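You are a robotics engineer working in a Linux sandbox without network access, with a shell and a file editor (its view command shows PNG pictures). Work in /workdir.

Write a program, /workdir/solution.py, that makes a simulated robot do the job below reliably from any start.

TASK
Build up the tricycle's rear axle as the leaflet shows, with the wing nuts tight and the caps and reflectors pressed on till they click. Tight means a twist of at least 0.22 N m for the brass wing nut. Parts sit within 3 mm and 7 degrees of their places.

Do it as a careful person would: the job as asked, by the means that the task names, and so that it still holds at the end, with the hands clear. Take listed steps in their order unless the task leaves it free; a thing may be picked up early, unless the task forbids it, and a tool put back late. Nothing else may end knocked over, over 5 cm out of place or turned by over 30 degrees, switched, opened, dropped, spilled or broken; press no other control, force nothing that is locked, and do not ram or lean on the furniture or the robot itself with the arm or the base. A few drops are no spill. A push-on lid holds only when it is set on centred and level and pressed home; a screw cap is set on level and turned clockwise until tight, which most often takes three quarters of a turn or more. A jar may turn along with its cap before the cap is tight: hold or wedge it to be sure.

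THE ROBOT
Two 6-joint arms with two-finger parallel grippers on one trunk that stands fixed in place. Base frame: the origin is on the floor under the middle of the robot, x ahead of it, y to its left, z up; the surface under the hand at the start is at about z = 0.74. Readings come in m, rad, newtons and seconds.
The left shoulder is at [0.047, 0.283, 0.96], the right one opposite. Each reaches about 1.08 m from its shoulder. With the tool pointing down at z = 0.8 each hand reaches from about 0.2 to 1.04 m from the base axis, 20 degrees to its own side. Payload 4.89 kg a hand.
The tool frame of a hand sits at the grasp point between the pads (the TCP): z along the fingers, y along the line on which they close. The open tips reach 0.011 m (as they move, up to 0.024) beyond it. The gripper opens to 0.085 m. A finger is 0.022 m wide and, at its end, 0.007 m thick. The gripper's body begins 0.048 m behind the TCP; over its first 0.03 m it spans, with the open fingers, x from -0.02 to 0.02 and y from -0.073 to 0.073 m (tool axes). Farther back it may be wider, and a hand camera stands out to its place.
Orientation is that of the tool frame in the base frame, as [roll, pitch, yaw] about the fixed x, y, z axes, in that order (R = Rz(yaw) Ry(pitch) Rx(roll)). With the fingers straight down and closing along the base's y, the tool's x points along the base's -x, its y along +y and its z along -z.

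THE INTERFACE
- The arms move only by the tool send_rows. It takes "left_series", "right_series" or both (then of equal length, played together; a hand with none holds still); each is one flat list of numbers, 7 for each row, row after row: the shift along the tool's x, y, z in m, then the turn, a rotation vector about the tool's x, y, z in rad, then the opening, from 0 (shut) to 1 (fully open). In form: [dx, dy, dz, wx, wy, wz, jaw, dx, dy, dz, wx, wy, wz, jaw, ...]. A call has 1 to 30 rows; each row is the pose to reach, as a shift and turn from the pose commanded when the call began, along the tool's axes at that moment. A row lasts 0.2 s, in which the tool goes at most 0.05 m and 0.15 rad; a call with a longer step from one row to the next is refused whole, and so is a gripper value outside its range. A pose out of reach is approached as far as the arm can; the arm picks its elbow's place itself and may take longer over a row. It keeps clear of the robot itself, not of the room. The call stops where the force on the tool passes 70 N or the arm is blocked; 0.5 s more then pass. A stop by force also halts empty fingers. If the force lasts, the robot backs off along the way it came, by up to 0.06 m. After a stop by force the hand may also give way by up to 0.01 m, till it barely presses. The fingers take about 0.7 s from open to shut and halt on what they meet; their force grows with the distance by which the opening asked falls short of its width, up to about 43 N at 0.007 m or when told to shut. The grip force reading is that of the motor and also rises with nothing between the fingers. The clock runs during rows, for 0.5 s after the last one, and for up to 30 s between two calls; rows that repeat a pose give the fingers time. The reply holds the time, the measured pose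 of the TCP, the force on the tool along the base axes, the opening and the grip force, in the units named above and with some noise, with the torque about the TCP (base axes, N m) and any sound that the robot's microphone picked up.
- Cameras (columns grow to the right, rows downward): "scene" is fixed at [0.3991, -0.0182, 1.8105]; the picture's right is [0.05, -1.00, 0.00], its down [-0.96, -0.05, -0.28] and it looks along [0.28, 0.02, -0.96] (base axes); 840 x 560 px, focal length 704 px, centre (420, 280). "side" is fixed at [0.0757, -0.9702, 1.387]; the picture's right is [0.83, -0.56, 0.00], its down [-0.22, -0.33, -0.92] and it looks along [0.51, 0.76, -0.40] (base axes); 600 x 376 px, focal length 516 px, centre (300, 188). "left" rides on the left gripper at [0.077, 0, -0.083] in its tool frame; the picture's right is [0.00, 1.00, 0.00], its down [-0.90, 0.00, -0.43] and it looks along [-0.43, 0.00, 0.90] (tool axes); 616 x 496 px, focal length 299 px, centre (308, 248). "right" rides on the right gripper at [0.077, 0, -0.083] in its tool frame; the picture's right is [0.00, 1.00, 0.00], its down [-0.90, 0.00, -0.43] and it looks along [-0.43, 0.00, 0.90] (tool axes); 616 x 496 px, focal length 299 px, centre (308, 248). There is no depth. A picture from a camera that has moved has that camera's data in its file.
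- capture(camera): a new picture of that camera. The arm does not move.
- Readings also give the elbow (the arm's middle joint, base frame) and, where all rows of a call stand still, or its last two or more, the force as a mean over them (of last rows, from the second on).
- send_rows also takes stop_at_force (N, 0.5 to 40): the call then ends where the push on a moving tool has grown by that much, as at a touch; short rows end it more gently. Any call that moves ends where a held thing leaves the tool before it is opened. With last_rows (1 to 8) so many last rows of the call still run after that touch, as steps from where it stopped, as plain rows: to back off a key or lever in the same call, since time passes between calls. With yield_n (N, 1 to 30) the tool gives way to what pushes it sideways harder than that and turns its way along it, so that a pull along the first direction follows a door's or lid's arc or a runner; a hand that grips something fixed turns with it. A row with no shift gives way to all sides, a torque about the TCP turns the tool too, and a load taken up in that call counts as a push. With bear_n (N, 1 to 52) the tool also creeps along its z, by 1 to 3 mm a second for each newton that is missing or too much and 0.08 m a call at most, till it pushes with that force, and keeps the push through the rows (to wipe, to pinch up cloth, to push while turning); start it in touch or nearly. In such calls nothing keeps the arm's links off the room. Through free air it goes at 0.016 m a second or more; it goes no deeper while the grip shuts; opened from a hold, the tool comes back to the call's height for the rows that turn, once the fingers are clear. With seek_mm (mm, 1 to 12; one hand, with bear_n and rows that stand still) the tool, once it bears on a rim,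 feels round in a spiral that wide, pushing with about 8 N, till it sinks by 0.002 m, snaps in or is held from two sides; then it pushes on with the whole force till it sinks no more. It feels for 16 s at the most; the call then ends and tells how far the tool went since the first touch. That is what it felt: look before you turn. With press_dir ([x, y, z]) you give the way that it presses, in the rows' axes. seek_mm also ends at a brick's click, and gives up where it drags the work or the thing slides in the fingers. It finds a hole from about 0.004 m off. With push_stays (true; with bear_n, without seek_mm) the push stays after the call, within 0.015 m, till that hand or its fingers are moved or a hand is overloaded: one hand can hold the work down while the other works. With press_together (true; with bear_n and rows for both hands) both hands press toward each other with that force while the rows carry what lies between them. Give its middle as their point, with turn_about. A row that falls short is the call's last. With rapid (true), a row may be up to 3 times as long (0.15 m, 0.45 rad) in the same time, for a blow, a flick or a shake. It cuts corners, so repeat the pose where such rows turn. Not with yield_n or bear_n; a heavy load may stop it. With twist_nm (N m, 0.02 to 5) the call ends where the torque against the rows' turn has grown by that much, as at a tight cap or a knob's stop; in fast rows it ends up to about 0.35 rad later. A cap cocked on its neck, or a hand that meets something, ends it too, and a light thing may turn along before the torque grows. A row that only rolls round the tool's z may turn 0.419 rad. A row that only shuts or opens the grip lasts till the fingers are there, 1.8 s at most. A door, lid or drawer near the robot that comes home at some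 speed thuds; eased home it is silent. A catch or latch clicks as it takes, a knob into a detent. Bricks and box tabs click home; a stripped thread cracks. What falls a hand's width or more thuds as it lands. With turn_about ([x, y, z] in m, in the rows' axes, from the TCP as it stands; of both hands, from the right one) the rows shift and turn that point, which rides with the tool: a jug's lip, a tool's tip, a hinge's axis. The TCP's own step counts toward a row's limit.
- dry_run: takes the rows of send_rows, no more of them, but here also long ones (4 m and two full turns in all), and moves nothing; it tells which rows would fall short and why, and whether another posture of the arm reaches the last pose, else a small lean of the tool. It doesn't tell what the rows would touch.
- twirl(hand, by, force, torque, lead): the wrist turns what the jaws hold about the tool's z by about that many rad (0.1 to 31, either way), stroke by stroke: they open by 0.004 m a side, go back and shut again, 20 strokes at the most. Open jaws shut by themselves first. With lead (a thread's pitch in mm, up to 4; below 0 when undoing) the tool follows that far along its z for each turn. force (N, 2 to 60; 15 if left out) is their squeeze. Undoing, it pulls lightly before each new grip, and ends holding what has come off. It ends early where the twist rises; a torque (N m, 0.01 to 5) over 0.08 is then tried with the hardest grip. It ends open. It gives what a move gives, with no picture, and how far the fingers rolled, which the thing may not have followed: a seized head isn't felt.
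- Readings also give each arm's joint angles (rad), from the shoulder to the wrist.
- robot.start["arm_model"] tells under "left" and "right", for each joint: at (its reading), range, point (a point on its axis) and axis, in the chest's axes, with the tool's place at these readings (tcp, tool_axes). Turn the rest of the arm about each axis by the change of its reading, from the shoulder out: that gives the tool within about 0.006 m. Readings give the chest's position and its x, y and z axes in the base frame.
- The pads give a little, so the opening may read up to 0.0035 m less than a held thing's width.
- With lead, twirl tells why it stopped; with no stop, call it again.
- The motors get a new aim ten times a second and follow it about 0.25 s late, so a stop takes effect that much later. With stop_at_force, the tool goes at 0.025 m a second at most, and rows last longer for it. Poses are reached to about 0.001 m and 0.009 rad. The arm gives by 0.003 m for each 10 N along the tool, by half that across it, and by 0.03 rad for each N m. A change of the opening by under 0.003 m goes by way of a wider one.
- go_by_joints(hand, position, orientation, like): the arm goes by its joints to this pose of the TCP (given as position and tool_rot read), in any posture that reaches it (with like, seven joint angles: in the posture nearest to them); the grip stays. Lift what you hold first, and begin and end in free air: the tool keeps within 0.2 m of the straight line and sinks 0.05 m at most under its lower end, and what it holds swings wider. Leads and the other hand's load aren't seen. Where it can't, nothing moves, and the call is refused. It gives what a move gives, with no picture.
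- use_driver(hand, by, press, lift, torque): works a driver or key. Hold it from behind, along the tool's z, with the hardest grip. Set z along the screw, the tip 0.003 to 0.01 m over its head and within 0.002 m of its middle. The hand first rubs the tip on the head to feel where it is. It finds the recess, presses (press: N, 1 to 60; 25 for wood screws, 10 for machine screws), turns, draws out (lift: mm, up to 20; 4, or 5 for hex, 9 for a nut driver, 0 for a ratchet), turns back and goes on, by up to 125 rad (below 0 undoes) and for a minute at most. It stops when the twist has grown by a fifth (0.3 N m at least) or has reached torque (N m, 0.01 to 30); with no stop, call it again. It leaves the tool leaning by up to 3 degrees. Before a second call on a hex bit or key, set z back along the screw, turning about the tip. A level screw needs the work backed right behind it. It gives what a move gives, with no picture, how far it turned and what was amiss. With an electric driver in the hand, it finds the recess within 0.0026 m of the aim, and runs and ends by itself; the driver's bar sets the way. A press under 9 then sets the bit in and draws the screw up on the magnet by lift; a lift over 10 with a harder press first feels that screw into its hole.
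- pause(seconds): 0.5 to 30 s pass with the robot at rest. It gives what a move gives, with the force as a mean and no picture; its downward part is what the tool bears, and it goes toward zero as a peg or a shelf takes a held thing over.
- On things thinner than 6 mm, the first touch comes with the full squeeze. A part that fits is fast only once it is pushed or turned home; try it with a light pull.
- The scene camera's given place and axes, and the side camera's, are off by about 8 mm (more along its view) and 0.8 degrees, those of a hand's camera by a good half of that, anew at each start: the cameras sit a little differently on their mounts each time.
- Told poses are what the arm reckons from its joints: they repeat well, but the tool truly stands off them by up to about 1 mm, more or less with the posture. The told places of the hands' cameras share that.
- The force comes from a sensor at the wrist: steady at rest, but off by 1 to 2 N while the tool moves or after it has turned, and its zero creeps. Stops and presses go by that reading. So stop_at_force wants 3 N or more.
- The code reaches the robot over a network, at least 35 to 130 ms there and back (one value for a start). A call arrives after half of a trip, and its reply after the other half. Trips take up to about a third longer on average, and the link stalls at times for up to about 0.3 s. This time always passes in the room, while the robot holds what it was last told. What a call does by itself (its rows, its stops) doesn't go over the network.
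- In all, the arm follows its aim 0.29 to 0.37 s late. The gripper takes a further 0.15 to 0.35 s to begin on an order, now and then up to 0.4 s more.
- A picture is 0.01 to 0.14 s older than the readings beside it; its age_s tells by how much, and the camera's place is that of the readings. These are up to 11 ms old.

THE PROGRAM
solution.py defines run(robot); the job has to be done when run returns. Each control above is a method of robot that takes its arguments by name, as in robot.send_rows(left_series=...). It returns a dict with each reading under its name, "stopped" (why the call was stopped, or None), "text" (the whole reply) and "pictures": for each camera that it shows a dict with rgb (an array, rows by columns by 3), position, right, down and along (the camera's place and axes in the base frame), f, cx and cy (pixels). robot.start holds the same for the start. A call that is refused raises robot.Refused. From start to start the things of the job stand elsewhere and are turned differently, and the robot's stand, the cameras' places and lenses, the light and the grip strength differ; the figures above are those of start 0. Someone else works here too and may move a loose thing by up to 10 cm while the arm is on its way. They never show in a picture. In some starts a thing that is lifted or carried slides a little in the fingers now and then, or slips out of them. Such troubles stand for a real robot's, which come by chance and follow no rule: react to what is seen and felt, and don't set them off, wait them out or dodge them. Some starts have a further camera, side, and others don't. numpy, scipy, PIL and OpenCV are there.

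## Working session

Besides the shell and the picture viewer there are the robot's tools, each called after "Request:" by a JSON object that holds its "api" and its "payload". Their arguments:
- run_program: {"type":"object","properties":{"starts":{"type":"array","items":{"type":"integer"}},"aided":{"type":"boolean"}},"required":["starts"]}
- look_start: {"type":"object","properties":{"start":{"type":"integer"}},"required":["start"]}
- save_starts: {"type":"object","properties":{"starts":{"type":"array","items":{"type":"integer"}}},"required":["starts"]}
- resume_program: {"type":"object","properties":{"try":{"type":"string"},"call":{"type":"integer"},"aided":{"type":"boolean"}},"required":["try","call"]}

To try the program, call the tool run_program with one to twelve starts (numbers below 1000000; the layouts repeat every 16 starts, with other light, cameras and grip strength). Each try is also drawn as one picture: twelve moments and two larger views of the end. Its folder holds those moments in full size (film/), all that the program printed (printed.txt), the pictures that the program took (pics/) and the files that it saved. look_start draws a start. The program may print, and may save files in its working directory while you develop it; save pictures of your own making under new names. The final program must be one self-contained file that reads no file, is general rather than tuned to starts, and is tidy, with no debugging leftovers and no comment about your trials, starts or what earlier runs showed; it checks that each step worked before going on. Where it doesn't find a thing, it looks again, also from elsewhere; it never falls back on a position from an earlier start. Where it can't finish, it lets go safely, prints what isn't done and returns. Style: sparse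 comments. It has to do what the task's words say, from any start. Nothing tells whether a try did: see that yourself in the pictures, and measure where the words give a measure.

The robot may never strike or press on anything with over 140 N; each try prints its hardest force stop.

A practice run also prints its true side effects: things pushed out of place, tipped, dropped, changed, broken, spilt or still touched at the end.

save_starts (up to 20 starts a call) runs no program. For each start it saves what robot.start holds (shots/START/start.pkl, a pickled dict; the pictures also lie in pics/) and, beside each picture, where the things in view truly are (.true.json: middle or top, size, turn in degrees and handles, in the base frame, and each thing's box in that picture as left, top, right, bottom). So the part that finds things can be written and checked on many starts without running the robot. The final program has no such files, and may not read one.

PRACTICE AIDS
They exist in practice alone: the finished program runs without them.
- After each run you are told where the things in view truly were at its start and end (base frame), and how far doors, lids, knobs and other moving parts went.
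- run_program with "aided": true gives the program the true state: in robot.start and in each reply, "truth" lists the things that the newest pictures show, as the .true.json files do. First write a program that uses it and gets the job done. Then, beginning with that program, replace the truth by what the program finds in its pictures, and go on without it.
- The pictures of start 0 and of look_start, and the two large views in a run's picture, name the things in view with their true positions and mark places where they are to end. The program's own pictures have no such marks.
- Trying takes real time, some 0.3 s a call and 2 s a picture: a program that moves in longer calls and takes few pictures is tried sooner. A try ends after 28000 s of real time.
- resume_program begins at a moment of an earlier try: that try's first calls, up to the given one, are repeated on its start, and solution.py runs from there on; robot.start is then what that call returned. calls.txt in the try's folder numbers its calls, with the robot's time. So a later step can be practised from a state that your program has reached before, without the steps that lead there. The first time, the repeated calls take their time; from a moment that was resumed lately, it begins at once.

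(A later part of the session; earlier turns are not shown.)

```bash
cd /workdir && ls && wc -l src/*.py && cat runs/033_start214/printed.txt | head -c 6000
```

```text
dev
pics
runs
shots
solution.py
src
src_v1
src_v2
start0
v
  216 src/10_model.py
  125 src/20_parts.py
  158 src/30_vision.py
  102 src/40_fit.py
   57 src/42_edges.py
   81 src/44_find.py
  269 src/50_hand.py
  223 src/60_plan.py
  122 src/70_search.py
  324 src/80_job.py
 1677 total
t: 727.9
left_position: [0.5393, 0.5289, 1.0198]
left_tool_rot: [3.14, 0.173, 2.096]
left_joint angles: [-0.588, -0.023, 0.0, 1.92, 1.887, 1.398, -1.635]
left_elbow: [0.056, 0.4088, 1.385]
right_position: [0.6273, 0.0529, 0.7724]
right_tool_rot: [-3.135, -1.211, -0.529]
right_joint angles: [0.812, 1.143, 0.0, 1.436, 3.142, 2.714, -2.171]
right_elbow: [0.3211, -0.1352, 1.1359]
right hand out of reach, approached as far as the arm can: row 2 (row 2: the arm would meet the robot's body; short by 0.01 m and 0.0 rad)
right joints allow a turn about the tool's z of: [2.793, -0.873]
{'stopped': None, 'text': "right hand would fall short: row 1, 2 (row 1: the arm would meet the robot's body; short by 0.01 m and 0.0 rad; no clear posture reaches the last pose from here; it does with the tool turned by [0.087, -0.052, 0.244] rad about the base axes)", 'right hand would fall short': "row 1, 2 (row 1: the arm would meet the robot's body; short by 0.01 m and 0.0 rad; no clear posture reaches the last pose from here; it does with the tool turned by [0.087, -0.052, 0.244] rad about the base axes)", 'truth': [{'name': 'axle spacer', 'centre': [0.797, 0.137, 0.84], 'size': [0.017, 0.017, 0.024], 'yaw': 0.0, 'tilt': 90, 'foot_top_z': [0.829, 0.85]}, {'name': 'axle washer', 'centre': [0.797, 0.15, 0.84], 'size': [0.028, 0.028, 0.002], 'yaw':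 0.0, 'tilt': 90, 'foot_top_z': [0.822, 0.857]}, {'name': 'axle washer', 'centre': [0.797, 0.19, 0.84], 'size': [0.028, 0.028, 0.002], 'yaw': 0.0, 'tilt': 90, 'foot_top_z': [0.822, 0.857]}, {'name': 'repainted wheel', 'centre': [0.797, 0.17, 0.839], 'size': [0.143, 0.143, 0.038], 'yaw': 0.0, 'tilt': 90, 'foot_top_z': [0.756, 0.923]}, {'name': 'linch pin', 'centre': [0.798, 0.197, 0.846], 'size': [0.009, 0.009, 0.041], 'yaw': -90.0, 'tilt': 6, 'foot_top_z': [0.826, 0.867]}, {'name': 'axle spacer', 'centre': [0.797, -0.057, 0.84], 'size': [0.017, 0.017, 0.024], 'yaw': 0.0, 'tilt': 90, 'foot_top_z': [0.829, 0.85]}, {'name': 'axle washer', 'centre': [0.797, -0.071, 0.84], 'size': [0.028, 0.028, 0.002], 'yaw': 0.0, 'tilt': 90, 'foot_top_z': [0.822, 0.857]}, {'name': 'axle washer', 'centre': [0.797, -0.111, 0.84], 'size': [0.028, 0.028, 0.002], 'yaw': 0.0, 'tilt': 90, 'foot_top_z': [0.822, 0.857]}, {'name': 'repainted wheel', 'centre': [0.797, -0.091, 0.84], 'size': [0.143, 0.143, 0.038], 'yaw': 0.0, 'tilt': 90, 'foot_top_z': [0.759, 0.92]}, {'name': 'linch pin', 'centre': [0.797, -0.118, 0.846], 'size': [0.009, 0.009, 0.041], 'yaw': -90.0, 'tilt': 3, 'foot_top_z': [0.826, 0.867]}, {'name': 'rubber tread', 'centre': [0.796, 0.04, 0.861], 'size': [0.156, 0.056, 0.006], 'yaw': -90.0, 'tilt': 0, 'foot_top_z': [0.858, 0.864]}, {'name': 'axle cap', 'centre': [0.797, 0.213, 0.84], 'size': [0.026, 0.026, 0.019], 'yaw': 0.0, 'tilt': 90, 'foot_top_z': [0.824, 0.856]}, {'name': 'tail reflector', 'centre': [0.642, -0.23, 0.761], 'size': [0.025, 0.025, 0.011], 'yaw': -90.0, 'tilt': 90, 'foot_top_z': [0.746, 0.776]}, {'name': 'brass wing nut', 'centre': [0.643, 0.043, 0.76], 'size': [0.041, 0.017, 0.023], 'yaw': 61.0, 'tilt': 0, 'foot_top_z': [0.749, 0.772]}, {'name': 'axle cap', 'centre':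 [0.797, -0.133, 0.84], 'size': [0.026, 0.026, 0.019], 'yaw': 0.0, 'tilt': 90, 'foot_top_z': [0.824, 0.856]}, {'name': 'tail reflector', 'centre': [0.642, -0.34, 0.761], 'size': [0.025, 0.025, 0.011], 'yaw': -90.0, 'tilt': 90, 'foot_top_z': [0.746, 0.776]}], 'pictures': {}}
```

```bash
cd /workdir && cat src/50_hand.py
```

```text
# ---------------------------------------------------------------- one arm

SIDES = ('left', 1), ('right', -1)
CAMERA = mm(77, 0, -83)
UPPER_ARM, FOREARM, WRIST_ASIDE, WRIST_AHEAD, HAND_LENGTH = 0.425, 0.392, 0.134, 0.1, 0.242
ROLL_LIMIT = np.radians(168)
HEIGHTS = mm(0, 70, *range(100, 251, 10), 270, 300, 330, 360)
GIVE = mm(0.15, 0.15, 0.3)


class Hand:
    """pose is the tool's pose as read, aim the pose that it was last told to take."""

    def __init__(self, robot, reply, name, side, frame, obstacles):
        self.robot, self.name, self.side, self.obstacles = robot, name, side, obstacles
        self.seat, self.gain = np.zeros(6), 1.0
        self.load, self.held_gap = None, 0.0
        self.reply, self.heard = reply, []
        self.set_frame(frame)
        self.opening = min(self.gap, OPEN)

    def set_frame(self, frame):
        start = self.robot.start
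        self.frame, self.to_bench = frame, ~Pose(frame[:3], exp(Z * frame[3]))
        self.shoulder = self.to_bench(np.add(start['chest position'], start['arm_model'][self.name]['point'][0]))
        self.read(self.reply)
        self.aim, self.free_moves = self.pose, 1

    def read(self, reply):
        def reading(key):
            return np.array(reply[f'{self.name}_{key}'])

        self.reply, self.stopped = reply, reply['stopped']
        self.pose = self.to_bench @ Pose(reading('position'), Rotation.from_euler('xyz', reading('tool_rot')).as_matrix())
        self.force = self.to_bench.R @ reading('contact_force')
        self.torque = self.to_bench.R @ reading('wrist_torque')
        self.gap = float(reading('finger_gap'))
        self.heard += re.findall('snap|pop', ' '.join(re.findall('^heard.*', reply['text'], re.M)))

    def look(self):
        view = View(self.robot.capture(camera=self.name)['pictures'][self.name], self.frame, self.seat, self.gain)
        view.no_finger = view.mask([finger for points in (PAD, np.vstack([PAD[PAD[:, 2] < -0.012], KNUCKLE]))
                                    for finger in np.split(self.pose(fingers(points, self.gap)), 2)], 0.001)
        return view

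    # -- what the arm can do

    def wrist(self, p, pointing):
        """The wrist's centre, the normal of the arm's plane and the axis of the middle wrist joint."""
        centre = p - HAND_LENGTH * pointing
        x, y, _ = centre - self.shoulder
        heading = np.arctan2(y, x) + self.side * np.arcsin(min(1, WRIST_ASIDE / np.hypot(x, y)))
        inward = self.side * np.array([np.sin(heading), -np.cos(heading), 0])
        return centre, inward, -self.side * unit(cross(pointing, inward))

    def roll(self, pose):
        ahead = self.wrist(pose.p, pose.z)[2] @ pose.R
        return np.arctan2(ahead[1], -ahead[0])

    def spare_reach(self, pose):
        """How much farther the arm could stretch; below zero if it cannot take this pose."""
        centre, inward, ahead = self.wrist(pose.p, pose.z)
        stretch = norm(centre - WRIST_AHEAD * ahead - WRIST_ASIDE * inward - self.shoulder)
        if stretch < 0.25 or centre[2] < 0.1 or abs(inward @ pose.z) > 0.95 or ahead @ pose.R[:, 0] > -np.cos(ROLL_LIMIT):
            return -1.0
        return UPPER_ARM + FOREARM - 0.0008 - stretch

    def clearance(self, places, R, gap, boxes, load=None):
        """Least room round the hand, the wrist and the load, for each place of the TCP."""
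        places = np.atleast_2d(places)
        centre, inward, ahead = self.wrist(places[0], R[:, 2])
        root = centre - WRIST_AHEAD * ahead - WRIST_ASIDE * inward
        links = np.vstack([centre + np.outer([0, -0.05, -0.11], ahead), root + np.outer([0.07, -0.01], inward),
                           root + np.outer([0.07, 0.14], unit(self.shoulder - root))])
        groups = [(fingers(PAD, gap), 0), (fingers(KNUCKLE, gap), 0.002), (BODY, 0.005), ((links - places[0]) @ R, 0.06)]
        if load is not None:
            groups.append((load, 0))
        return np.min([distance(np.vstack(places[:, None] + points @ R.T), boxes).reshape(len(places), -1).min(1) - margin
                       for points, margin in groups], 0)

    def within_reach(self, pose):
        """The pose, drawn in toward the shoulder as far as need be."""
        inward = unit((self.shoulder - pose.p) * [1, 1, 0])
        steps = (pose.shifted(inward * d) for d in np.arange(0, 0.3, 0.003))
        return next((step for step in steps if self.spare_reach(step) > 0), pose)

    def leg(self, start, end):
        """Poses along a straight line, a row apart, with the wrist rolling the way it is free to."""
        lean = [swing(-Z, start.z), swing(-Z, end.z)]
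        roll = [self.roll(start), self.roll(end)]

        def pose(t):
            p = start.p + t * (end.p - start.p)
            z = exp(lean[0] + t * (lean[1] - lean[0])) @ -Z
            x = exp(z * (roll[0] + t * (roll[1] - roll[0]))) @ -self.wrist(p, z)[2]
            return Pose(p, np.c_[x, cross(z, x), z])

        ts = np.linspace(0, 1, 25)
        coarse = [pose(t) for t in ts]
        stride = 0.045 if self.load is None else 0.02
        steps = [max(norm(b.p - a.p) / stride, norm(log(a.R.T @ b.R)) / 0.13, 1e-6) for a, b in zip(coarse, coarse[1:])]
        along = np.r_[0, np.cumsum(steps)]
        return [pose(t) for t in np.interp(np.linspace(0, along[-1], int(along[-1]) + 2)[1:], along, ts)]

    def room(self, a, b, gap, boxes):
        """Least room on the step from one pose to the next."""
        return self.clearance(np.linspace(b.p, a.p, 5)[:4], b.R, gap, boxes, self.load).min()

    def route(self, goal, gap, boxes):
        """The lowest way up, across and down that keeps clear of everything."""
        def passable(start, end, need):
            leg = self.leg(start, end)
            if all(self.spare_reach(b) > -0.001 and norm(log(a.R.T @ b.R)) < 0.147 and self.room(a, b, gap, boxes) > need
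                   for a, b in zip([start] + leg, leg)):
                return leg + leg[-1:]

        def exits(pose, order):
            """Poses at the height that can be got to from this one, with the way between the two."""
            room, aside = self.room(pose, pose, gap, boxes), np.sign(pose.p[1]) * Y
            need = min(margin, max(room - 0.002, min(room, 0.002) - squeeze))
            for back in backs:
                for way in (unit((self.shoulder - pose.p) * [1, 1, 0]), -pose.z, aside)[:3 if back else 1]:
                    shift = way * back + Z * max(0, height - pose.p[2] - way[2] * back)
                    stops = [pose] + [pose.shifted(way * back)] * (way is aside)
                    stops += [self.within_reach(pose.shifted(shift))] * bool(shift.any())
                    legs = [passable(a, b, need) for a, b in itertools.pairwise(stops[::order])]
                    if all(legs):
                        yield stops[-1], sum(legs, [])

        margin, detours = 0.015 if self.load is None else 0.006, (0, 0.05, 0.12, 0.2)
        heights = [height for height in HEIGHTS if not 0 < height < min(self.aim.p[2], goal.p[2])]
        for (backs, squeeze), height in itertools.product((((0,), 0.0003), (detours, 0.0003), (detours, 0.004)), heights):
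            for (a, up), (b, down) in itertools.product(exits(self.aim, 1), exits(goal, -1)):
                across = passable(a, b, margin)
                if across:
                    return up + across + down

    # -- moving

    def play(self, poses, openings=None, **options):
        rows = list(zip(poses, openings or [self.opening] * len(poses)))
        while rows:
            batch, rows, start = rows[:30], rows[30:], self.aim
            series = [np.r_[(~start)(pose.p), log(start.R.T @ pose.R), np.clip(opening / OPEN, 0, 1)]
                      for pose, opening in batch]
            try:
                self.read(self.robot.send_rows(**{f'{self.name}_series': np.ravel(series).tolist()}, **options))
            except self.robot.Refused as refusal:
                raise Retry(f'a move of the {self.name} hand was refused: {refusal}')
            self.aim, self.opening = batch[-1]
            self.follow_aim(start, options)
            if self.load is not None and self.gap < max(self.held_gap - 0.0025, 0.0005):
                raise Moved(f'the part has slipped in the {self.name} hand')
            if self.stopped and not options and (self.load is not None or 'left the tool' not in self.stopped):
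                raise Retry(f'the {self.name} hand was stopped: {self.stopped}')
            if self.stopped:
                break

    def follow_aim(self, start, options):
        """Keeps aim in step with the robot's own, which a stop or a press changes."""
        way, miss = self.aim.p - start.p, ~self.aim @ self.pose
        free = not options and norm(way) > 0.002
        if 'bear_n' in options:
            pressed = np.array(options['press_dir'])
            depth = max(0, -self.force @ self.aim.R @ pressed) * GIVE[2]
            self.aim, self.free_moves = Pose(self.pose(pressed * depth), self.aim.R), 0
        elif self.stopped and 'stop_at_force' in options and norm(log(miss.R)) < 0.03:
            self.aim = Pose(start.p + unit(way) * (unit(way) @ (self.pose.p - start.p)), self.aim.R)
            self.free_moves = min(self.free_moves, 2)
        elif self.stopped or free and (norm(miss.p) > 0.003 or norm(log(miss.R)) > 0.02):
            self.aim, self.free_moves = self.pose, 1
        elif free:
            self.free_moves = min(self.free_moves + 1, 6)
            self.aim = self.aim @ Pose(miss.p / self.free_moves, exp(log(miss.R) / max(self.free_moves, 3)))

    def travel(self, goal, opening=None):
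        """Goes by a clear way, feeling along where it is narrow."""
        opening = self.opening if opening is None else opening
        gap, boxes = opening if self.load is None else self.gap, np.array(self.obstacles())
        poses = self.route(self.within_reach(goal), gap, boxes)
        if not poses:
            raise Retry(f'the {self.name} hand has no clear way')
        steps = zip([self.aim] + poses, poses)
        for narrow, stretch in itertools.groupby(steps, lambda step: self.room(*step, gap, boxes) < 0.004):
            stretch = [pose for _, pose in stretch]
            self.play(stretch, [opening] * len(stretch), **({'stop_at_force': 15} if narrow else {}))
            if narrow and self.stopped:
                self.aim = self.pose
                raise Retry(f'the {self.name} hand has met something')
        if 0.003 < norm(self.pose.p - poses[-1].p) < 0.015:
            self.move(poses[-1])
        if norm(self.pose.p - poses[-1].p) > 0.008:
            raise Retry(f'the {self.name} arm has fallen short')

    def line(self, goal, step):
        shift, spin = goal.p - self.aim.p, log(self.aim.R.T @ goal.R)
        n = int(max(norm(shift) / step, norm(spin) / 0.13)) + 1
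        return [Pose(self.aim.p + shift * k / n, self.aim.R @ exp(spin * k / n)) for k in range(1, n + 1)]

    def move(self, goal, step=0.02):
        self.play(self.line(goal, step) + [goal])

    def shift(self, way, step=0.02):
        self.move(self.aim.shifted(way), step)

    def push(self, way, step, force):
        """Shifts the tool until it meets this force; tells whether it did."""
        self.play(self.line(self.aim.shifted(way), step), stop_at_force=force)
        return bool(self.stopped)

    def press(self, direction, force, poses=None, **options):
        """Bears on in this direction, then lets up; gives the pose reached."""
        self.play(poses or [self.aim] * 10, bear_n=force, press_dir=(direction @ self.aim.R).tolist(), **options)
        reached = self.pose
        self.play(self.line(Pose(reached.p - direction * force * 3e-5, self.aim.R), 0.005))
        return reached

    def set_opening(self, opening):
        self.play([self.aim] * 2, [opening] * 2)

    def park(self):
        spot = Pose(mm(-260, self.side * 490, 280), tool(-self.side * 60, 10))
        if norm(self.pose.p - spot.p) > 0.02:
            self.travel(spot)

    # -- looking

    def viewpoints(self, target, nearest, boxes):
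        """Poses from which the camera sees the target, with the way from the target to the camera."""
        found, sight, hazards = [], unit(np.array([-0.3, 0, 1])), self.obstacles()
        around = target + lattice((-0.012, 0.012), (-0.012, 0.012), (0.004,))
        for yaw, tilt in itertools.product(range(-150, 181, 30), (-15, 0, 15, 30, 45, 60)):
            R = tool(yaw, tilt)
            for away in nearest + np.array([0, 0.05, 0.12, 0.2]):
                pose = Pose(target - R @ (CAMERA + sight * away), R)
                if self.spare_reach(pose) > 0.005 and self.clearance(*pose, OPEN, hazards)[0] > 0.025:
                    covered = hidden(pose(CAMERA), around, boxes).mean()
                    found.append((pose, pose(CAMERA) - target, 200 * away + 100 * covered + 0.2 * abs(tilt)))
                    break
        return found

    def calibrate(self):
        s, views, spots = self.side, [], []
        stations = [((-110, 300), 0, 25, 0.27), ((-110, 260), 85, 15, 0.23), ((-130, 260), 0, -25, 0.22),
                    ((-60, 150), -45, 25, 0.25), ((-130, 220), -95, 15, 0.2),
                    ((-130, 290), 40, 0, 0.2), ((-130, 290), -50, -15, 0.2), ((-140, 240), 0, 35, 0.2)]
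        for (x, y), yaw, tilt, away in stations:
            R = tool(s * yaw, tilt)
            pose = Pose(mm(x, s * y, 10) - R @ (CAMERA + np.array([-0.43, 0, 0.9]) * away), R)
            for _ in range(20):
                if self.spare_reach(pose) < 0.01:
                    pose = pose.shifted(-0.015 * X)
                elif self.clearance(*pose, OPEN, self.obstacles())[0] < 0.03:
                    pose = pose.shifted(0.015 * Z)
            self.travel(pose, OPEN)
            view = self.look()
            if not views:
                self.gain = view.gain = view.wood_gain()
            views.append(view)
            spots.append(find_screws(view))
            if len(views) >= 5:
                frame, seat, hits = fit_screws(views, spots, self.frame, self.seat)
                if (hits >= 3).sum() >= 5:
                    self.seat = seat
                    self.set_frame(frame)
                    return views
        raise GiveUp(f'the {self.name} camera does not find the screws of the fixtures')
```

```bash
cd /workdir && cat src/60_plan.py
```

```text
# ---------------------------------------------------------------- choosing a hand and a grip

SLACK = 0.009
STAND_OFF = 0.035
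LIFT = 0.03
FIRST_TURN = 75
BENCH_SPOTS = np.vstack([lattice((-30, 35), (-252, 252), (0,)), (-50, -440, 0), (-130, -325, 8)]) / 1000
SPOTS = np.vstack([BENCH_SPOTS, mm((-8, 0, 124), (-150, 0, 8), (-140, 325, 8))])

# grip is the tool's pose in the part's frame; start and end are poses of the part
Plan = namedtuple('Plan', 'cost hand grip width start end')


def tilt_cost(pointing_z):
    tilt = np.degrees(np.arccos(np.clip(-pointing_z, -1, 1)))
    return np.where(tilt < 91, (tilt / 50) ** 2, np.inf)


def grip_costs(hand, grip, pose, way, boxes, guided=False):
    """Cost of each place of the grip with the part in this pose, free to move along the way."""
    costs, gap = np.full(len(grip.places), np.inf), grip.width + SLACK
    R, places = pose.R @ grip.R, pose(grip.places)
    path = places.mean(0) + np.array([way, 0.6 * way, -STAND_OFF * R[:, 2], -0.6 * STAND_OFF * R[:, 2]])
    if (tilt_cost(R[2, 2]) < np.inf and all(hand.spare_reach(Pose(p, R)) > -0.008 for p in path)
            and hand.clearance(path, R, gap, boxes).min() > 0):
        open_ones = distance(np.vstack(places[:, None] + fingers(PAD[::4], gap) @ R.T), boxes)
        for k in np.flatnonzero(open_ones.reshape(len(places), -1).min(1) > 0):
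            spare = min(hand.spare_reach(Pose(places[k] + along, R)) for along in (0, way * guided))
            room = min(hand.clearance(places[k], R, gap, boxes)[0],
                       distance(places[k] + fingers(PAD[::4], grip.width + 0.002) @ R.T, boxes).min())
            if spare > 0.001 and room > 0.0003:
                costs[k] = tilt_cost(R[2, 2]) + 3 * np.exp(-room / 0.0015) + np.exp(-spare / 0.02)
    return costs


def moves(hands, part, start, ends, way, boxes, extra=0, grips=None, span=1):
    """Plans that take the part from start to one of the ends against the way, best first.

    The grip has to do for span ends in a row; extra is a further cost of each end.
    """
    @functools.cache
    def leaving(n, j):
        return grip_costs(*takings[n][:2], ends[j % len(ends)], way, boxes, part.sits(ends[0]))

    if not hands or not ends:
        return
    shape, boxes, takings, found = part.shape, np.array(boxes), [], {}
    starts = [start.spun(a) for a in shape.spins]
    if shape.reversible:
        starts += [pose @ Pose(np.zeros(3), DOWN) for pose in starts]
    for hand, grip in itertools.product(hands, grips or shape.grips):
        base = grip.costs + max(0, 0.3 - 3 * hand.side * (start.p[1] + ends[0].p[1]))
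        base += sum(old.hand is hand and np.allclose(old.grip.R, grip.R) for old in part.failures)
        takings.append((hand, grip, np.array([base + grip_costs(hand, grip, pose, LIFT * Z, boxes) for pose in starts])))
    turned = np.arccos(np.clip([[(np.sum(a.R * b.R) - 1) / 2 for b in ends] for a in starts], -1, 1))
    between = 0.3 * turned + 1.5 * (turned > 0.15) * (shape is not NUT) + extra
    between += [2 * sum(norm(end.p - old) < 0.02 for old in part.stops) for end in ends]
    ups = np.array([end.R[2] for end in ends])
    bounds = np.array([costs.min(1)[:, None] + between + tilt_cost(ups @ grip.R[:, 2]) for _, grip, costs in takings])
    given = set()
    for n, i, j in zip(*np.unravel_index(bounds.argsort(None), bounds.shape)):
        for end in sorted(found.keys() - given, key=lambda end: found[end].cost):
            if found[end].cost <= bounds[n, i, j]:
                given.add(end)
                yield found[end]
        if bounds[n, i, j] == np.inf:
            break
        hand, grip, costs = takings[n]
        if j not in given:
            costs = costs[i] + between[i, j] + np.max([leaving(n, j - k) for k in range(span)], 0)
            if costs.min() < (found[j].cost if j in found else np.inf):
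                found[j] = Plan(costs.min(), hand, Pose(grip.places[costs.argmin()], grip.R), grip.width, starts[i], ends[j])
    yield from sorted((found[end] for end in found.keys() - given), key=lambda plan: plan.cost)


def plan_fit(hands, part, start, boxes):
    shape, home = part.shape, part.home
    if shape is not NUT:
        return next(moves(hands, part, start, [home.spun(a) for a in shape.spins], home.z * (part.run + 0.008), boxes), None)
    if angle(start.z, Z) < 1:
        ends = [home.shifted(part.run * Z).spun(a) for a in range(0, 360, 15)]
        grips = [grip for grip in shape.grips if grip.width < 0.02 and grip.R[2, 2] < -0.95]
        hands = [hand for hand in hands if fork_pose(hand, part)]
        for plan in moves(hands, part, start, ends, 0.008 * Z, boxes, 0, grips, FIRST_TURN // 15 + 1):
            return plan._replace(end=plan.end.shifted(-part.run * Z))


def fork_pose(hand, nut):
    """The tool's pose astride the fitted nut's wings, leaning no more than the arm's reach makes it."""
    for lean in range(0, 13, 2):
        R = turn(unit(cross(Z, hand.shoulder - nut.home.p)), lean) @ DOWN
        pose = Pose(nut.home.p + (0.015 + lean / 6000) * Z - 0.016 * R[:, 2], R)
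        if hand.spare_reach(pose) > 0.008:
            return pose.spun(-np.degrees(hand.roll(pose)))


def free_spots(shape, spots, boxes):
    return [spot for spot in spots if distance(spot, boxes)[0] < 0.002
            and distance(spot, [b for b in boxes if b[1, 2] > spot[2] + 0.002])[0] > shape.radius + 0.006]


def plan_regrip(hands, part, start, boxes, direct=None):
    """A move that sets the part up for fitting: a nut on its foot, any other part in, on or by its cradle."""
    shape, store = part.shape, part.store
    if shape is NUT:
        ends = [resting(NUT, spot, turn(Z, a) @ turn(X, tip)) for spot in free_spots(NUT, SPOTS, boxes)
                for tip in (0, 14, 28) if tip <= angle(start.z, Z) for a in range(0, 360, 30)]
    elif shape is WASHER and abs(start.z[2]) > 0.7:
        ends = [resting(WASHER, np.r_[store.p[:2], 0.013], turn(Z, a)) for a in shape.spins]
    elif shape is REFLECTOR:
        ends = [resting(REFLECTOR, mm(-150, -325, 8), store.spun(a).R) for a in shape.spins]
    else:
        ends = [Pose(store.p, turn(Z, a) @ store.R).spun(b) for a in (0, 180) for b in shape.spins]
    tipped = np.array([angle(end.z, Z) / 14 * (shape is NUT) for end in ends])
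    far = np.array([3 * norm(end.p - start.p) for end in ends])
    tries = Counter()
    for plan in moves(hands, part, start, ends, LIFT * Z, boxes, tipped + far):
        spot = tuple(plan.end(shape.middle)[:2].round(3))
        tries[spot] += 1
        then = tries[spot] <= 6 and plan_fit(hands, part, squared_up(shape, plan.end, 30), boxes)
        if then and (not direct or then.cost < direct.cost - 1.5):
            return plan._replace(cost=plan.cost + max(0, then.cost - 5))


def plan_next(hands, part, start, boxes):
    return plan_fit(hands, part, start, boxes) or plan_regrip(hands, part, start, boxes)


def plan_detour(hands, part, start, boxes, spots, later_boxes):
    """A move to the open bench, lying as it does, from where the part can be taken further."""
    ends = [resting(part.shape, spot, turn(Z, a) @ start.R)
            for spot in free_spots(part.shape, spots, boxes) for a in range(0, 360, 45)]
    best, far = None, np.array([3 * norm(end.p - start.p) for end in ends])
    for k, plan in enumerate(moves(hands, part, start, ends, LIFT * Z, boxes, far)):
        if best and best.cost < plan.cost + 3.5 + 0.7 * k:
            break
        then = plan_next(hands, part, plan.end, later_boxes)
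        if then and (not best or plan.cost + then.cost < best.cost):
            best = plan._replace(cost=plan.cost + then.cost)
    return best


# ---------------------------------------------------------------- drawing a part into the open

Stroke = namedtuple('Stroke', 'hand start opening way')
SHUT = fingers(np.vstack([PAD, KNUCKLE]), 0)


def lies_thin(part):
    return np.ptp(part.pose(part.shape.points)[:, 2]) < 0.005


def room_round(spots, boxes, above):
    """Level distance from each spot to the nearest box that rises above this height."""
    return distance(spots, [b + [-Z, Z] for b in boxes if b[1, 2] > above and b[0, 2] < 0.2])


def ways_out(part, boxes):
    """Level shifts that the part is free to make, those that end most in the open first."""
    cloud, middle, ways = part.pose(part.shape.cloud), part.pose(part.shape.middle), []
    floor, top = cloud[:, 2].min() + 0.002, cloud[:, 2].max()
    walls = boxes[boxes[:, 1, 2] > floor]
    for heading in range(0, 360, 15):
        for way in np.outer(np.arange(0.01, 0.151, 0.01), turn(Z, heading) @ X):
            if distance(cloud + way, walls).min() < min(0, distance(cloud, walls).min() - 0.001):
                break
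            openness = (3 * room_round(middle + way, boxes, top + 0.03)[0]
                        + 2 * min(0.07, room_round(middle + way, OFF_BENCH, -1)[0])
                        + 3 * min(0.015, room_round(cloud + way, boxes, floor).min()))
            ways.append((0.5 * norm(way) - openness + 0.1 * sum(angle(way, old) < 40 for old in part.pushes), heading, way))
    shortest = {}
    for _, heading, way in sorted(ways, key=lambda w: w[0]):
        if 0.025 < norm(way) < 0.6 * shortest.get(heading, 1):
            shortest[heading] = norm(way)
            yield way


def touches(hands, spot, boxes, cloud=None):
    """Hands, poses and openings with the fingers' lowest edge at the spot, shut or astride the cloud; best first."""
    found = []
    for lean in range(0, 61, 6):
        for heading, yaw in itertools.product(np.linspace(0, 360, lean // 2 + 1, endpoint=False), range(0, 360, 15)):
            R, opening, cost = turn(turn(Z, heading) @ X, lean) @ tool(yaw, 0), 0, 0
            tips = SHUT @ R.T
            p = spot - tips[tips[:, 2] < tips[:, 2].min() + 0.001].mean(0)
            if cloud is not None:
                across, level = cloud @ R[:, 1], R[:, 1] * [1, 1, 0]
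                opening = np.ptp(across) + SLACK
                raised = max(0, tips[:, 2].min() - (fingers(PAD, min(opening, OPEN)) @ R[2]).min())
                if opening > OPEN or raised > 0.35 * np.ptp(cloud[:, 2]):
                    continue
                p, cost = p + raised * Z, 200 * raised + 20 * opening
                p = p + level * ((across.min() + across.max()) / 2 - p @ R[:, 1]) / (level @ level)
            for hand in hands:
                spare = hand.spare_reach(Pose(p, R))
                if spare > 0.001 and (room := hand.clearance(p + 0.003 * Z, R, opening, boxes)[0]) > 0:
                    found.append((cost + tilt_cost(R[2, 2]) + np.exp(-room / 0.004) + np.exp(-spare / 0.1),
                                  hand, Pose(p, R), opening))
    found.sort(key=lambda touch: touch[0])
    return [touch[1:] for touch in found[::len(found) // 150 + 1]]


def plan_stroke(hands, part, boxes):
    """The fingers nip the part anyhow, or, shut, draw a washer along under their tips and push any other from behind."""
    cloud, boxes, middle = part.pose(part.shape.cloud), np.array(boxes), part.pose(part.shape.middle)
    top, height = cloud[:, 2].max(), np.ptp(cloud[:, 2])
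    crown = cloud[cloud[:, 2] > top - 0.002].mean(0) if lies_thin(part) else middle
    means = [(np.r_[middle[:2], max(top - height, floor_under(middle)[2]) + 0.001], cloud, (0,)),
             (np.r_[crown[:2], top], None, (0,) if lies_thin(part) else (0.8, 0.55))]
    for spot, astride, depths in means[::-1] if len(part.pushes) % 2 else means:
        options = touches(hands, spot, boxes, astride)
        for way in ways_out(part, boxes) if options else []:
            ahead = unit(way)
            for depth, (hand, (p, R), opening) in itertools.product(depths, options):
                p = p - depth * height * Z - 0.003 * ahead * (not opening)
                if depth:
                    tips = p + SHUT @ R.T
                    p = p - ahead * ((tips[tips[:, 2] < top + 0.004] @ ahead).max() - (cloud @ ahead).min() + 0.003)
                path = p + np.vstack([np.outer((1, 0), way) - STAND_OFF * R[:, 2], np.outer((0, 1, 0.25, 0.5, 0.75), way)])
                if all(hand.spare_reach(Pose(q, R)) > 0.001 and hand.clearance(q, R, opening, boxes)[0] > 0 for q in path):
                    return Stroke(hand, Pose(p, R), opening, way)
```

```bash
cd /workdir && cat src/80_job.py
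```

```text
# ---------------------------------------------------------------- the job

ATTEMPTS = 14
TIGHT = 0.35


class Job(Station):
    def run(self):
        views = self.get_bearings()
        nuts = [part for part in self.parts if part.shape is NUT]
        for nut in nuts:
            self.find(nut, views=views)
        nuts[0].pose, nuts[1].pose = sorted((nut.pose for nut in nuts), key=lambda pose: -pose.z[2])
        for nut in sorted(nuts, key=lambda nut: nut.pose.p[0]):
            self.persist(self.clear_away, nut)
        for part in self.parts:
            self.persist(self.mount, part)
            part.done = True

    def persist(self, step, part):
        """Repeats the step till it tells that it is done."""
        for _ in range(ATTEMPTS):
            start, self.plan = part.pose, None
            try:
                if step(part):
                    return
            except Retry as trouble:
                print(f'{part.name}: {trouble}')
                if self.plan and not isinstance(trouble, Moved):
                    part.failures.append(self.plan)
                self.put_back()
                self.find(part, part.pose if part.shape.rests(part.pose, self.obstacles(part)) else start)
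        raise GiveUp(f'the {part.name} has not gone on in {ATTEMPTS} attempts')

    def clear_away(self, nut):
        """Moves a wing nut that would be hard to get at once the wheels are on."""
        now = self.obstacles(nut)
        later = FIXTURES + [b + [[-0.008], [0.008]] if part.shape is WHEEL else b
                            for part in self.parts if part is not nut
                            for b in part.shape.boxes(part.pose if part.shape in (NUT, REFLECTOR) else part.home)]
        plan = plan_next(self.hands, nut, nut.pose, later)
        if plan and plan.cost < (4.5 if angle(nut.pose.z, Z) < 1 else 10):
            return True
        detour = plan_detour(self.hands, nut, nut.pose, now, BENCH_SPOTS, later)
        if detour and not (plan and plan.cost < plan_next(self.hands, nut, detour.end, later).cost + 1):
            self.pick(nut, detour)
            self.set_down(detour.end)
        return plan or detour or len(nut.pushes) > 3 or not self.drag_out(nut)

    def mount(self, part):
        boxes = self.obstacles(part)
        plan = plan_fit(self.hands, part, part.pose, boxes)
        regrip = (not plan or plan.cost > 8) and plan_regrip(self.hands, part, part.pose, boxes, plan)
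        if plan and not regrip:
            self.pick(part, plan)
            self.fit(part, plan.hand)
            if part.shape is NUT:
                self.tighten(part, plan.hand)
            return True
        plan = regrip or plan_detour(self.hands, part, part.pose, boxes, SPOTS, boxes)
        if plan:
            self.pick(part, plan)
            self.set_down(plan.end)
        elif not self.drag_out(part):
            raise GiveUp(f'the {part.name} lies where the fingers cannot get at it')

    def drag_out(self, part):
        """Draws the part toward the open bench; tells whether there was a way to."""
        nuts = [nut for nut in self.parts if nut.shape is NUT and not nut.done]
        stroke = (plan_stroke(self.hands, part, self.obstacles(part))
                  or plan_stroke(self.hands, part, self.obstacles(part, *nuts)))
        if not stroke:
            return False
        (hand, start, opening, way), before = stroke, part.pose
        note('push', part.name, hand.name, start.p * 1e3, angle(start.z, -Z), way * 1e3, opening)
        self.use(hand).travel(start.shifted(-STAND_OFF * start.z), opening)
        hand.set_opening(opening)
        met = hand.push(STAND_OFF * start.z, 0.002, 4)
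        if norm(hand.pose.p - start.p) < 0.004:
            if lies_thin(part) and not opening:
                hand.press(-Z, 4, [hand.aim.shifted(way * t ** 2) for t in np.linspace(0, 1, 30)])
            else:
                hand.shift(0.001 * met * Z)
                hand.set_opening(0)
                hand.push(way + 0.002 * (hand.gap > 0.001) * Z, 0.004, 5)
        guess = before.shifted((hand.pose.p - start.p) * [1, 1, 0])
        hand.set_opening(opening)
        hand.shift(-STAND_OFF * start.z, 0.01)
        self.find(part, guess)
        if (part.pose.p - before.p) @ way < 0.3 * way @ way:
            part.pushes.append(way)
        return True

    # -- taking up and putting down

    def pick(self, part, plan):
        note('plan', part.name, plan)
        self.plan, hand, start = plan, self.use(plan.hand), plan.start
        goal = start @ plan.grip
        hand.travel(goal.shifted(-STAND_OFF * goal.z), plan.width + SLACK)
        seen = self.sight(hand, part, start)
        part.doubted = not part.doubted and (not seen or norm(seen.p - start.p) > 0.004)
        if part.doubted:
            raise Moved('it is not where it was')
        if seen and (0.0015 if part.pose is part.store else 0) < norm(seen.p - start.p) < 0.004:
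            start, goal = seen, seen @ plan.grip
            hand.move(hand.within_reach(goal.shifted(-0.8 * STAND_OFF * goal.z)))
        if lies_thin(part) and start.p[2] < floor_under(start.p)[2] + 0.003:
            # only the lowest corner of a slanted pad gets down beside it
            goal = goal.shifted(-0.08 * (~goal)(start.p)[0] * goal.R[:, 0] * [1, 1, 0])
        if hand.push(goal.p - hand.aim.p, 0.003, 5) or lies_thin(part) and hand.push(-0.005 * Z, 0.0004, 4):
            hand.shift(-0.001 * goal.z)
            if (goal.p - hand.aim.p) @ goal.z > 0.0035:
                hand.shift(-STAND_OFF * goal.z)
                raise Retry('a finger has met something')
        hand.set_opening(0)
        note('gripped', (hand.pose.p - goal.p) * 1e3, hand.gap, hand.force)
        if not max(0.0007, plan.width - 0.004) < hand.gap < plan.width + 0.002:
            self.let_go()
            raise Retry('the fingers have missed it')
        grip = ~Pose((~hand.pose)(start.p) - Y * (~hand.pose)(goal.p)[1], plan.grip.R.T)
        self.plan, self.held = plan._replace(grip=grip, start=start), part
        hand.load, hand.held_gap = (~grip)(part.shape.cloud), hand.gap
        lift = max(LIFT * Z, LIFT / 2 * Z, key=lambda up: min(0.003, distance(start(part.shape.cloud) + up, self.obstacles()).min()))
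        if not part.sits(start) and hand.push(hand.within_reach(hand.aim.shifted(lift)).p - hand.aim.p, 0.005, 15):
            raise Retry('it does not come up')

    def carried(self):
        return self.plan.hand.pose @ ~self.plan.grip

    def let_go(self):
        hand = self.plan.hand
        self.held = hand.load = None
        hand.set_opening(max(self.plan.width, hand.gap) + SLACK)
        hand.move(hand.within_reach(hand.aim.shifted(-STAND_OFF * hand.aim.z)), 0.01)

    def lower(self, pose):
        part, hand = self.held, self.plan.hand
        hand.travel((pose @ self.plan.grip).shifted(LIFT * Z))
        if not hand.push(-(LIFT - 0.006) * Z, 0.004, 6):
            hand.push(-0.009 * Z, 0.001, 4)
        note('lowered', (self.carried().p - pose.p) * 1e3, bool(hand.stopped))
        part.pose = pose.shifted((self.carried().p - pose.p) * [1, 1, 0])
        self.let_go()

    def set_down(self, pose):
        part, shape = self.held, self.held.shape
        self.lower(pose)
        part.stops.append(pose.p)
        if shape is NUT and angle(pose.z, Z) < 30:
            foot = min(NUT.points, key=lambda point: point @ pose.R[2])
            R = squared_up(NUT, pose, 30).R
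            part.pose = Pose(part.pose(foot) - R @ foot, R)
        seen = self.sight(self.plan.hand, part, part.pose)
        if not seen:
            raise Moved('it has not stayed as it was set down')
        part.pose = seen

    def put_back(self):
        """Empties the hand: a part that would fall goes back where it was taken from."""
        if self.held:
            part, hand = self.held, self.plan.hand
            hand.held_gap = 0
            try:
                hand.set_opening(0)
                if not part.sits(self.carried()) and norm(self.carried().p - self.plan.start.p) > 0.005:
                    if norm(self.carried().p - part.home.p) < part.run + 0.01:
                        hand.push(part.home.z * (part.run + 0.015 - self.short()), 0.004, 15)
                    if not hand.stopped:
                        self.lower(self.plan.start)
            except Retry:
                pass
        if self.held:
            self.held.pose = self.carried()
            self.let_go()

    # -- fitting

    def short(self):
        """How far the held part still has to go."""
        return (self.carried().p - self.held.home.p) @ self.held.home.z

    def fit(self, part, hand):
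        hand.heard = []
        if not part.sits(self.plan.start):
            self.offer(part, hand)
        if part.shape is NUT:
            self.start_thread(hand)
        elif part.shape in (CAP, REFLECTOR):
            self.click(part, hand)
        else:
            self.slide(part, hand)
        part.pose = self.plan.end if part.shape is not NUT else Pose(part.home.p + self.short() * Z, self.carried().R)
        self.let_go()
        self.confirm(part, hand, part.run + 0.001 if part.shape is NUT else 0.0025)

    def confirm(self, part, hand, proud):
        """Looks whether the part has stayed in its place, standing out of it by no more than this."""
        def in_place(pose):
            return pose and part.sits(pose) and (~part.home)(pose.p)[2] < proud

        seen = self.sight(hand, part, part.pose)
        if not in_place(seen):
            self.find(part, part.pose)
        elif part.shape is NUT:
            part.pose = seen
        if not in_place(part.pose) or hand.heard[-1:] == ['pop']:
            raise Retry('it has not stayed in its place')

    def offer(self, part, hand):
        """Brings the part's hole onto the axle, stud or peg, or the pin's point into its hole."""
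        out = part.home.z
        hand.travel((self.plan.end @ self.plan.grip).shifted(out * (part.run + 0.014)))
        across = hand.pose.R.T[::2] if part.shape.radius > 0.05 else unit(cross(out, hand.pose.R[:, 1]))
        seen = self.sight(hand, part, self.carried(), across)
        if seen and norm(seen.p - self.carried().p) > 0.0025 and not part.failures:
            self.plan = self.plan._replace(grip=~Pose(seen.p, self.carried().R) @ hand.pose)
        hand.move((self.plan.end @ self.plan.grip).shifted(out * (part.run + 0.005)))
        met = hand.push(-out * (0.016 if part.run > 0.015 else 0.01), 0.001, 4)
        if met and part.shape is not NUT and self.short() > 0.0025:
            note('rim', (self.carried().p - part.home.p) * 1e3)
            hand.press(-out, 8, seek_mm=7 if part.failures else 4)
            note('sought', (self.carried().p - part.home.p) * 1e3)

    def slide(self, part, hand):
        """Pushes the part home; where it binds, the hand eases off and tries a little to one side."""
        out, aside = part.home.z, np.zeros(3)
        for force, x, y in ((5, 0, 0), (7, -0.7, 0), (7, 0, 0.7), (7, 0, -0.7), (9, 0.7, 0), (12, 0, 0)):
            if self.short() > 0.0025 and force > 5:
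                self.line_up(part, hand)
                eased = part.home.R @ mm(x, y, 0)
                hand.play([hand.aim.shifted(eased - aside + 0.0015 * out)], stop_at_force=10)
                aside = eased
            if self.short() > (0.0012 if x <= y == 0 else 0.0025):
                hand.push(-out * (self.short() + 0.003), 0.004, force)
                note('slid', (self.carried().p - part.home.p) * 1e3, hand.force, bool(hand.stopped))
        if self.short() > 0.0025:
            raise Retry('it does not slide home')

    def line_up(self, part, hand):
        """A part that has swivelled in the fingers and gone on askew swivels back as the hand goes to the axis."""
        before, astray = hand.aim, part.home.R @ ((~part.home)(self.carried().p) * [1, 1, 0])
        if norm(astray) > 0.0018 and self.short() < part.run - 0.005 and hand.push(-astray, 0.001, 5):
            hand.move(before)

    def click(self, part, hand):
        out = part.home.z
        self.slide(part, hand)
        for force in (7, 11, 16, 22):
            if hand.heard[-1:] != ['snap']:
                hand.press(-out, force)
                note('pressed', force, self.short() * 1e3, hand.force, hand.heard)
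        if hand.heard[-1:] != ['snap'] and not hand.push(out * 0.004, 0.0005, 3):
            raise Retry('it does not click')

    def start_thread(self, hand):
        grip = self.plan.grip
        nut, turns = hand.aim @ ~grip, np.linspace(0, FIRST_TURN, 15)
        for force in (5, 7, 9):
            note('on stud', self.carried().p * 1e3)
            hand.press(-Z, force, [nut.spun(-a) @ grip for a in turns[1:]])
            caught = hand.push(0.004 * Z, 0.0005, 3)
            note('pull', caught, self.carried().p * 1e3)
            if caught:
                return
            nut = Pose(np.r_[nut.p[:2], self.carried().p[2]], nut.R)
            hand.play([nut.spun(-a) @ grip for a in turns[::-1]])
        raise Retry('it does not catch the thread')

    def tighten(self, nut, hand):
        """The half-open fingers drive the wings like a fork, half a turn at a stroke."""
        def sweep(start, end, step):
            return [level.spun(roll) for roll in np.linspace(start, end, int(abs(end - start) / step) + 2)]

        def roll_of(R):
            return np.degrees(hand.roll(Pose(level.p, R)))

        level, wide, fork, lag, end = fork_pose(hand, nut), 0.052, 0.021, 36, 110
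        wings = roll_of(squared_up(NUT, nut.pose, 30).R @ DOWN)
        for stroke in range(24):
            wings = (wings + 165) % 180 - 165
            if stroke:
                poses = sweep(roll_of(hand.aim.R), wings, 23)
                hand.play(poses, [wide] * len(poses))
            else:
                hand.travel(level.spun(wings).shifted(0.03 * Z), wide)
                hand.move(level.spun(wings), 0.01)
            hand.set_opening(fork)
            hand.play(sweep(wings, end, 20 if stroke < 8 else 8)[1:], twist_nm=0.3)
            twists = [hand.torque[2]] if hand.stopped else []
            while 0 < len(twists) < 9 and twists[-1] - twists[0] < TIGHT + 0.05:
                hand.play([hand.aim.spun(4)])
                twists.append(hand.torque[2])
            wings = max(wings, roll_of(hand.aim.R) - lag)
            if twists:
                # the sensor's zero wanders as the wrist turns, so the twist is read off its release
                hand.set_opening(wide)
                note('stroke', stroke, np.array(twists) * 100, hand.torque[2] * 100, hand.heard)
                if twists[-1] - hand.torque[2] > TIGHT:
                    break
        else:
            raise GiveUp(f'the {nut.name} does not get tight')
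        nut.pose = Pose(nut.home.p, exp(swing(level.z, -Z)) @ level.spun(wings).R @ DOWN)
        hand.move(hand.within_reach(hand.aim.shifted(STAND_OFF * Z)), 0.01)
        self.confirm(nut, hand, 0.003)


def attempt(step):
    try:
        step()
    except (GiveUp, Retry) as trouble:
        print(f'Stopped: {trouble}.')


def run(robot):
    job = Job(robot)
    attempt(job.run)
    attempt(job.put_back)
    for hand in job.hands:
        attempt(hand.park)
    undone = [part.name for part in job.parts if not part.done]
    print(f"Not done: {', '.join(undone)}." if undone else 'The rear axle is built up.')
```

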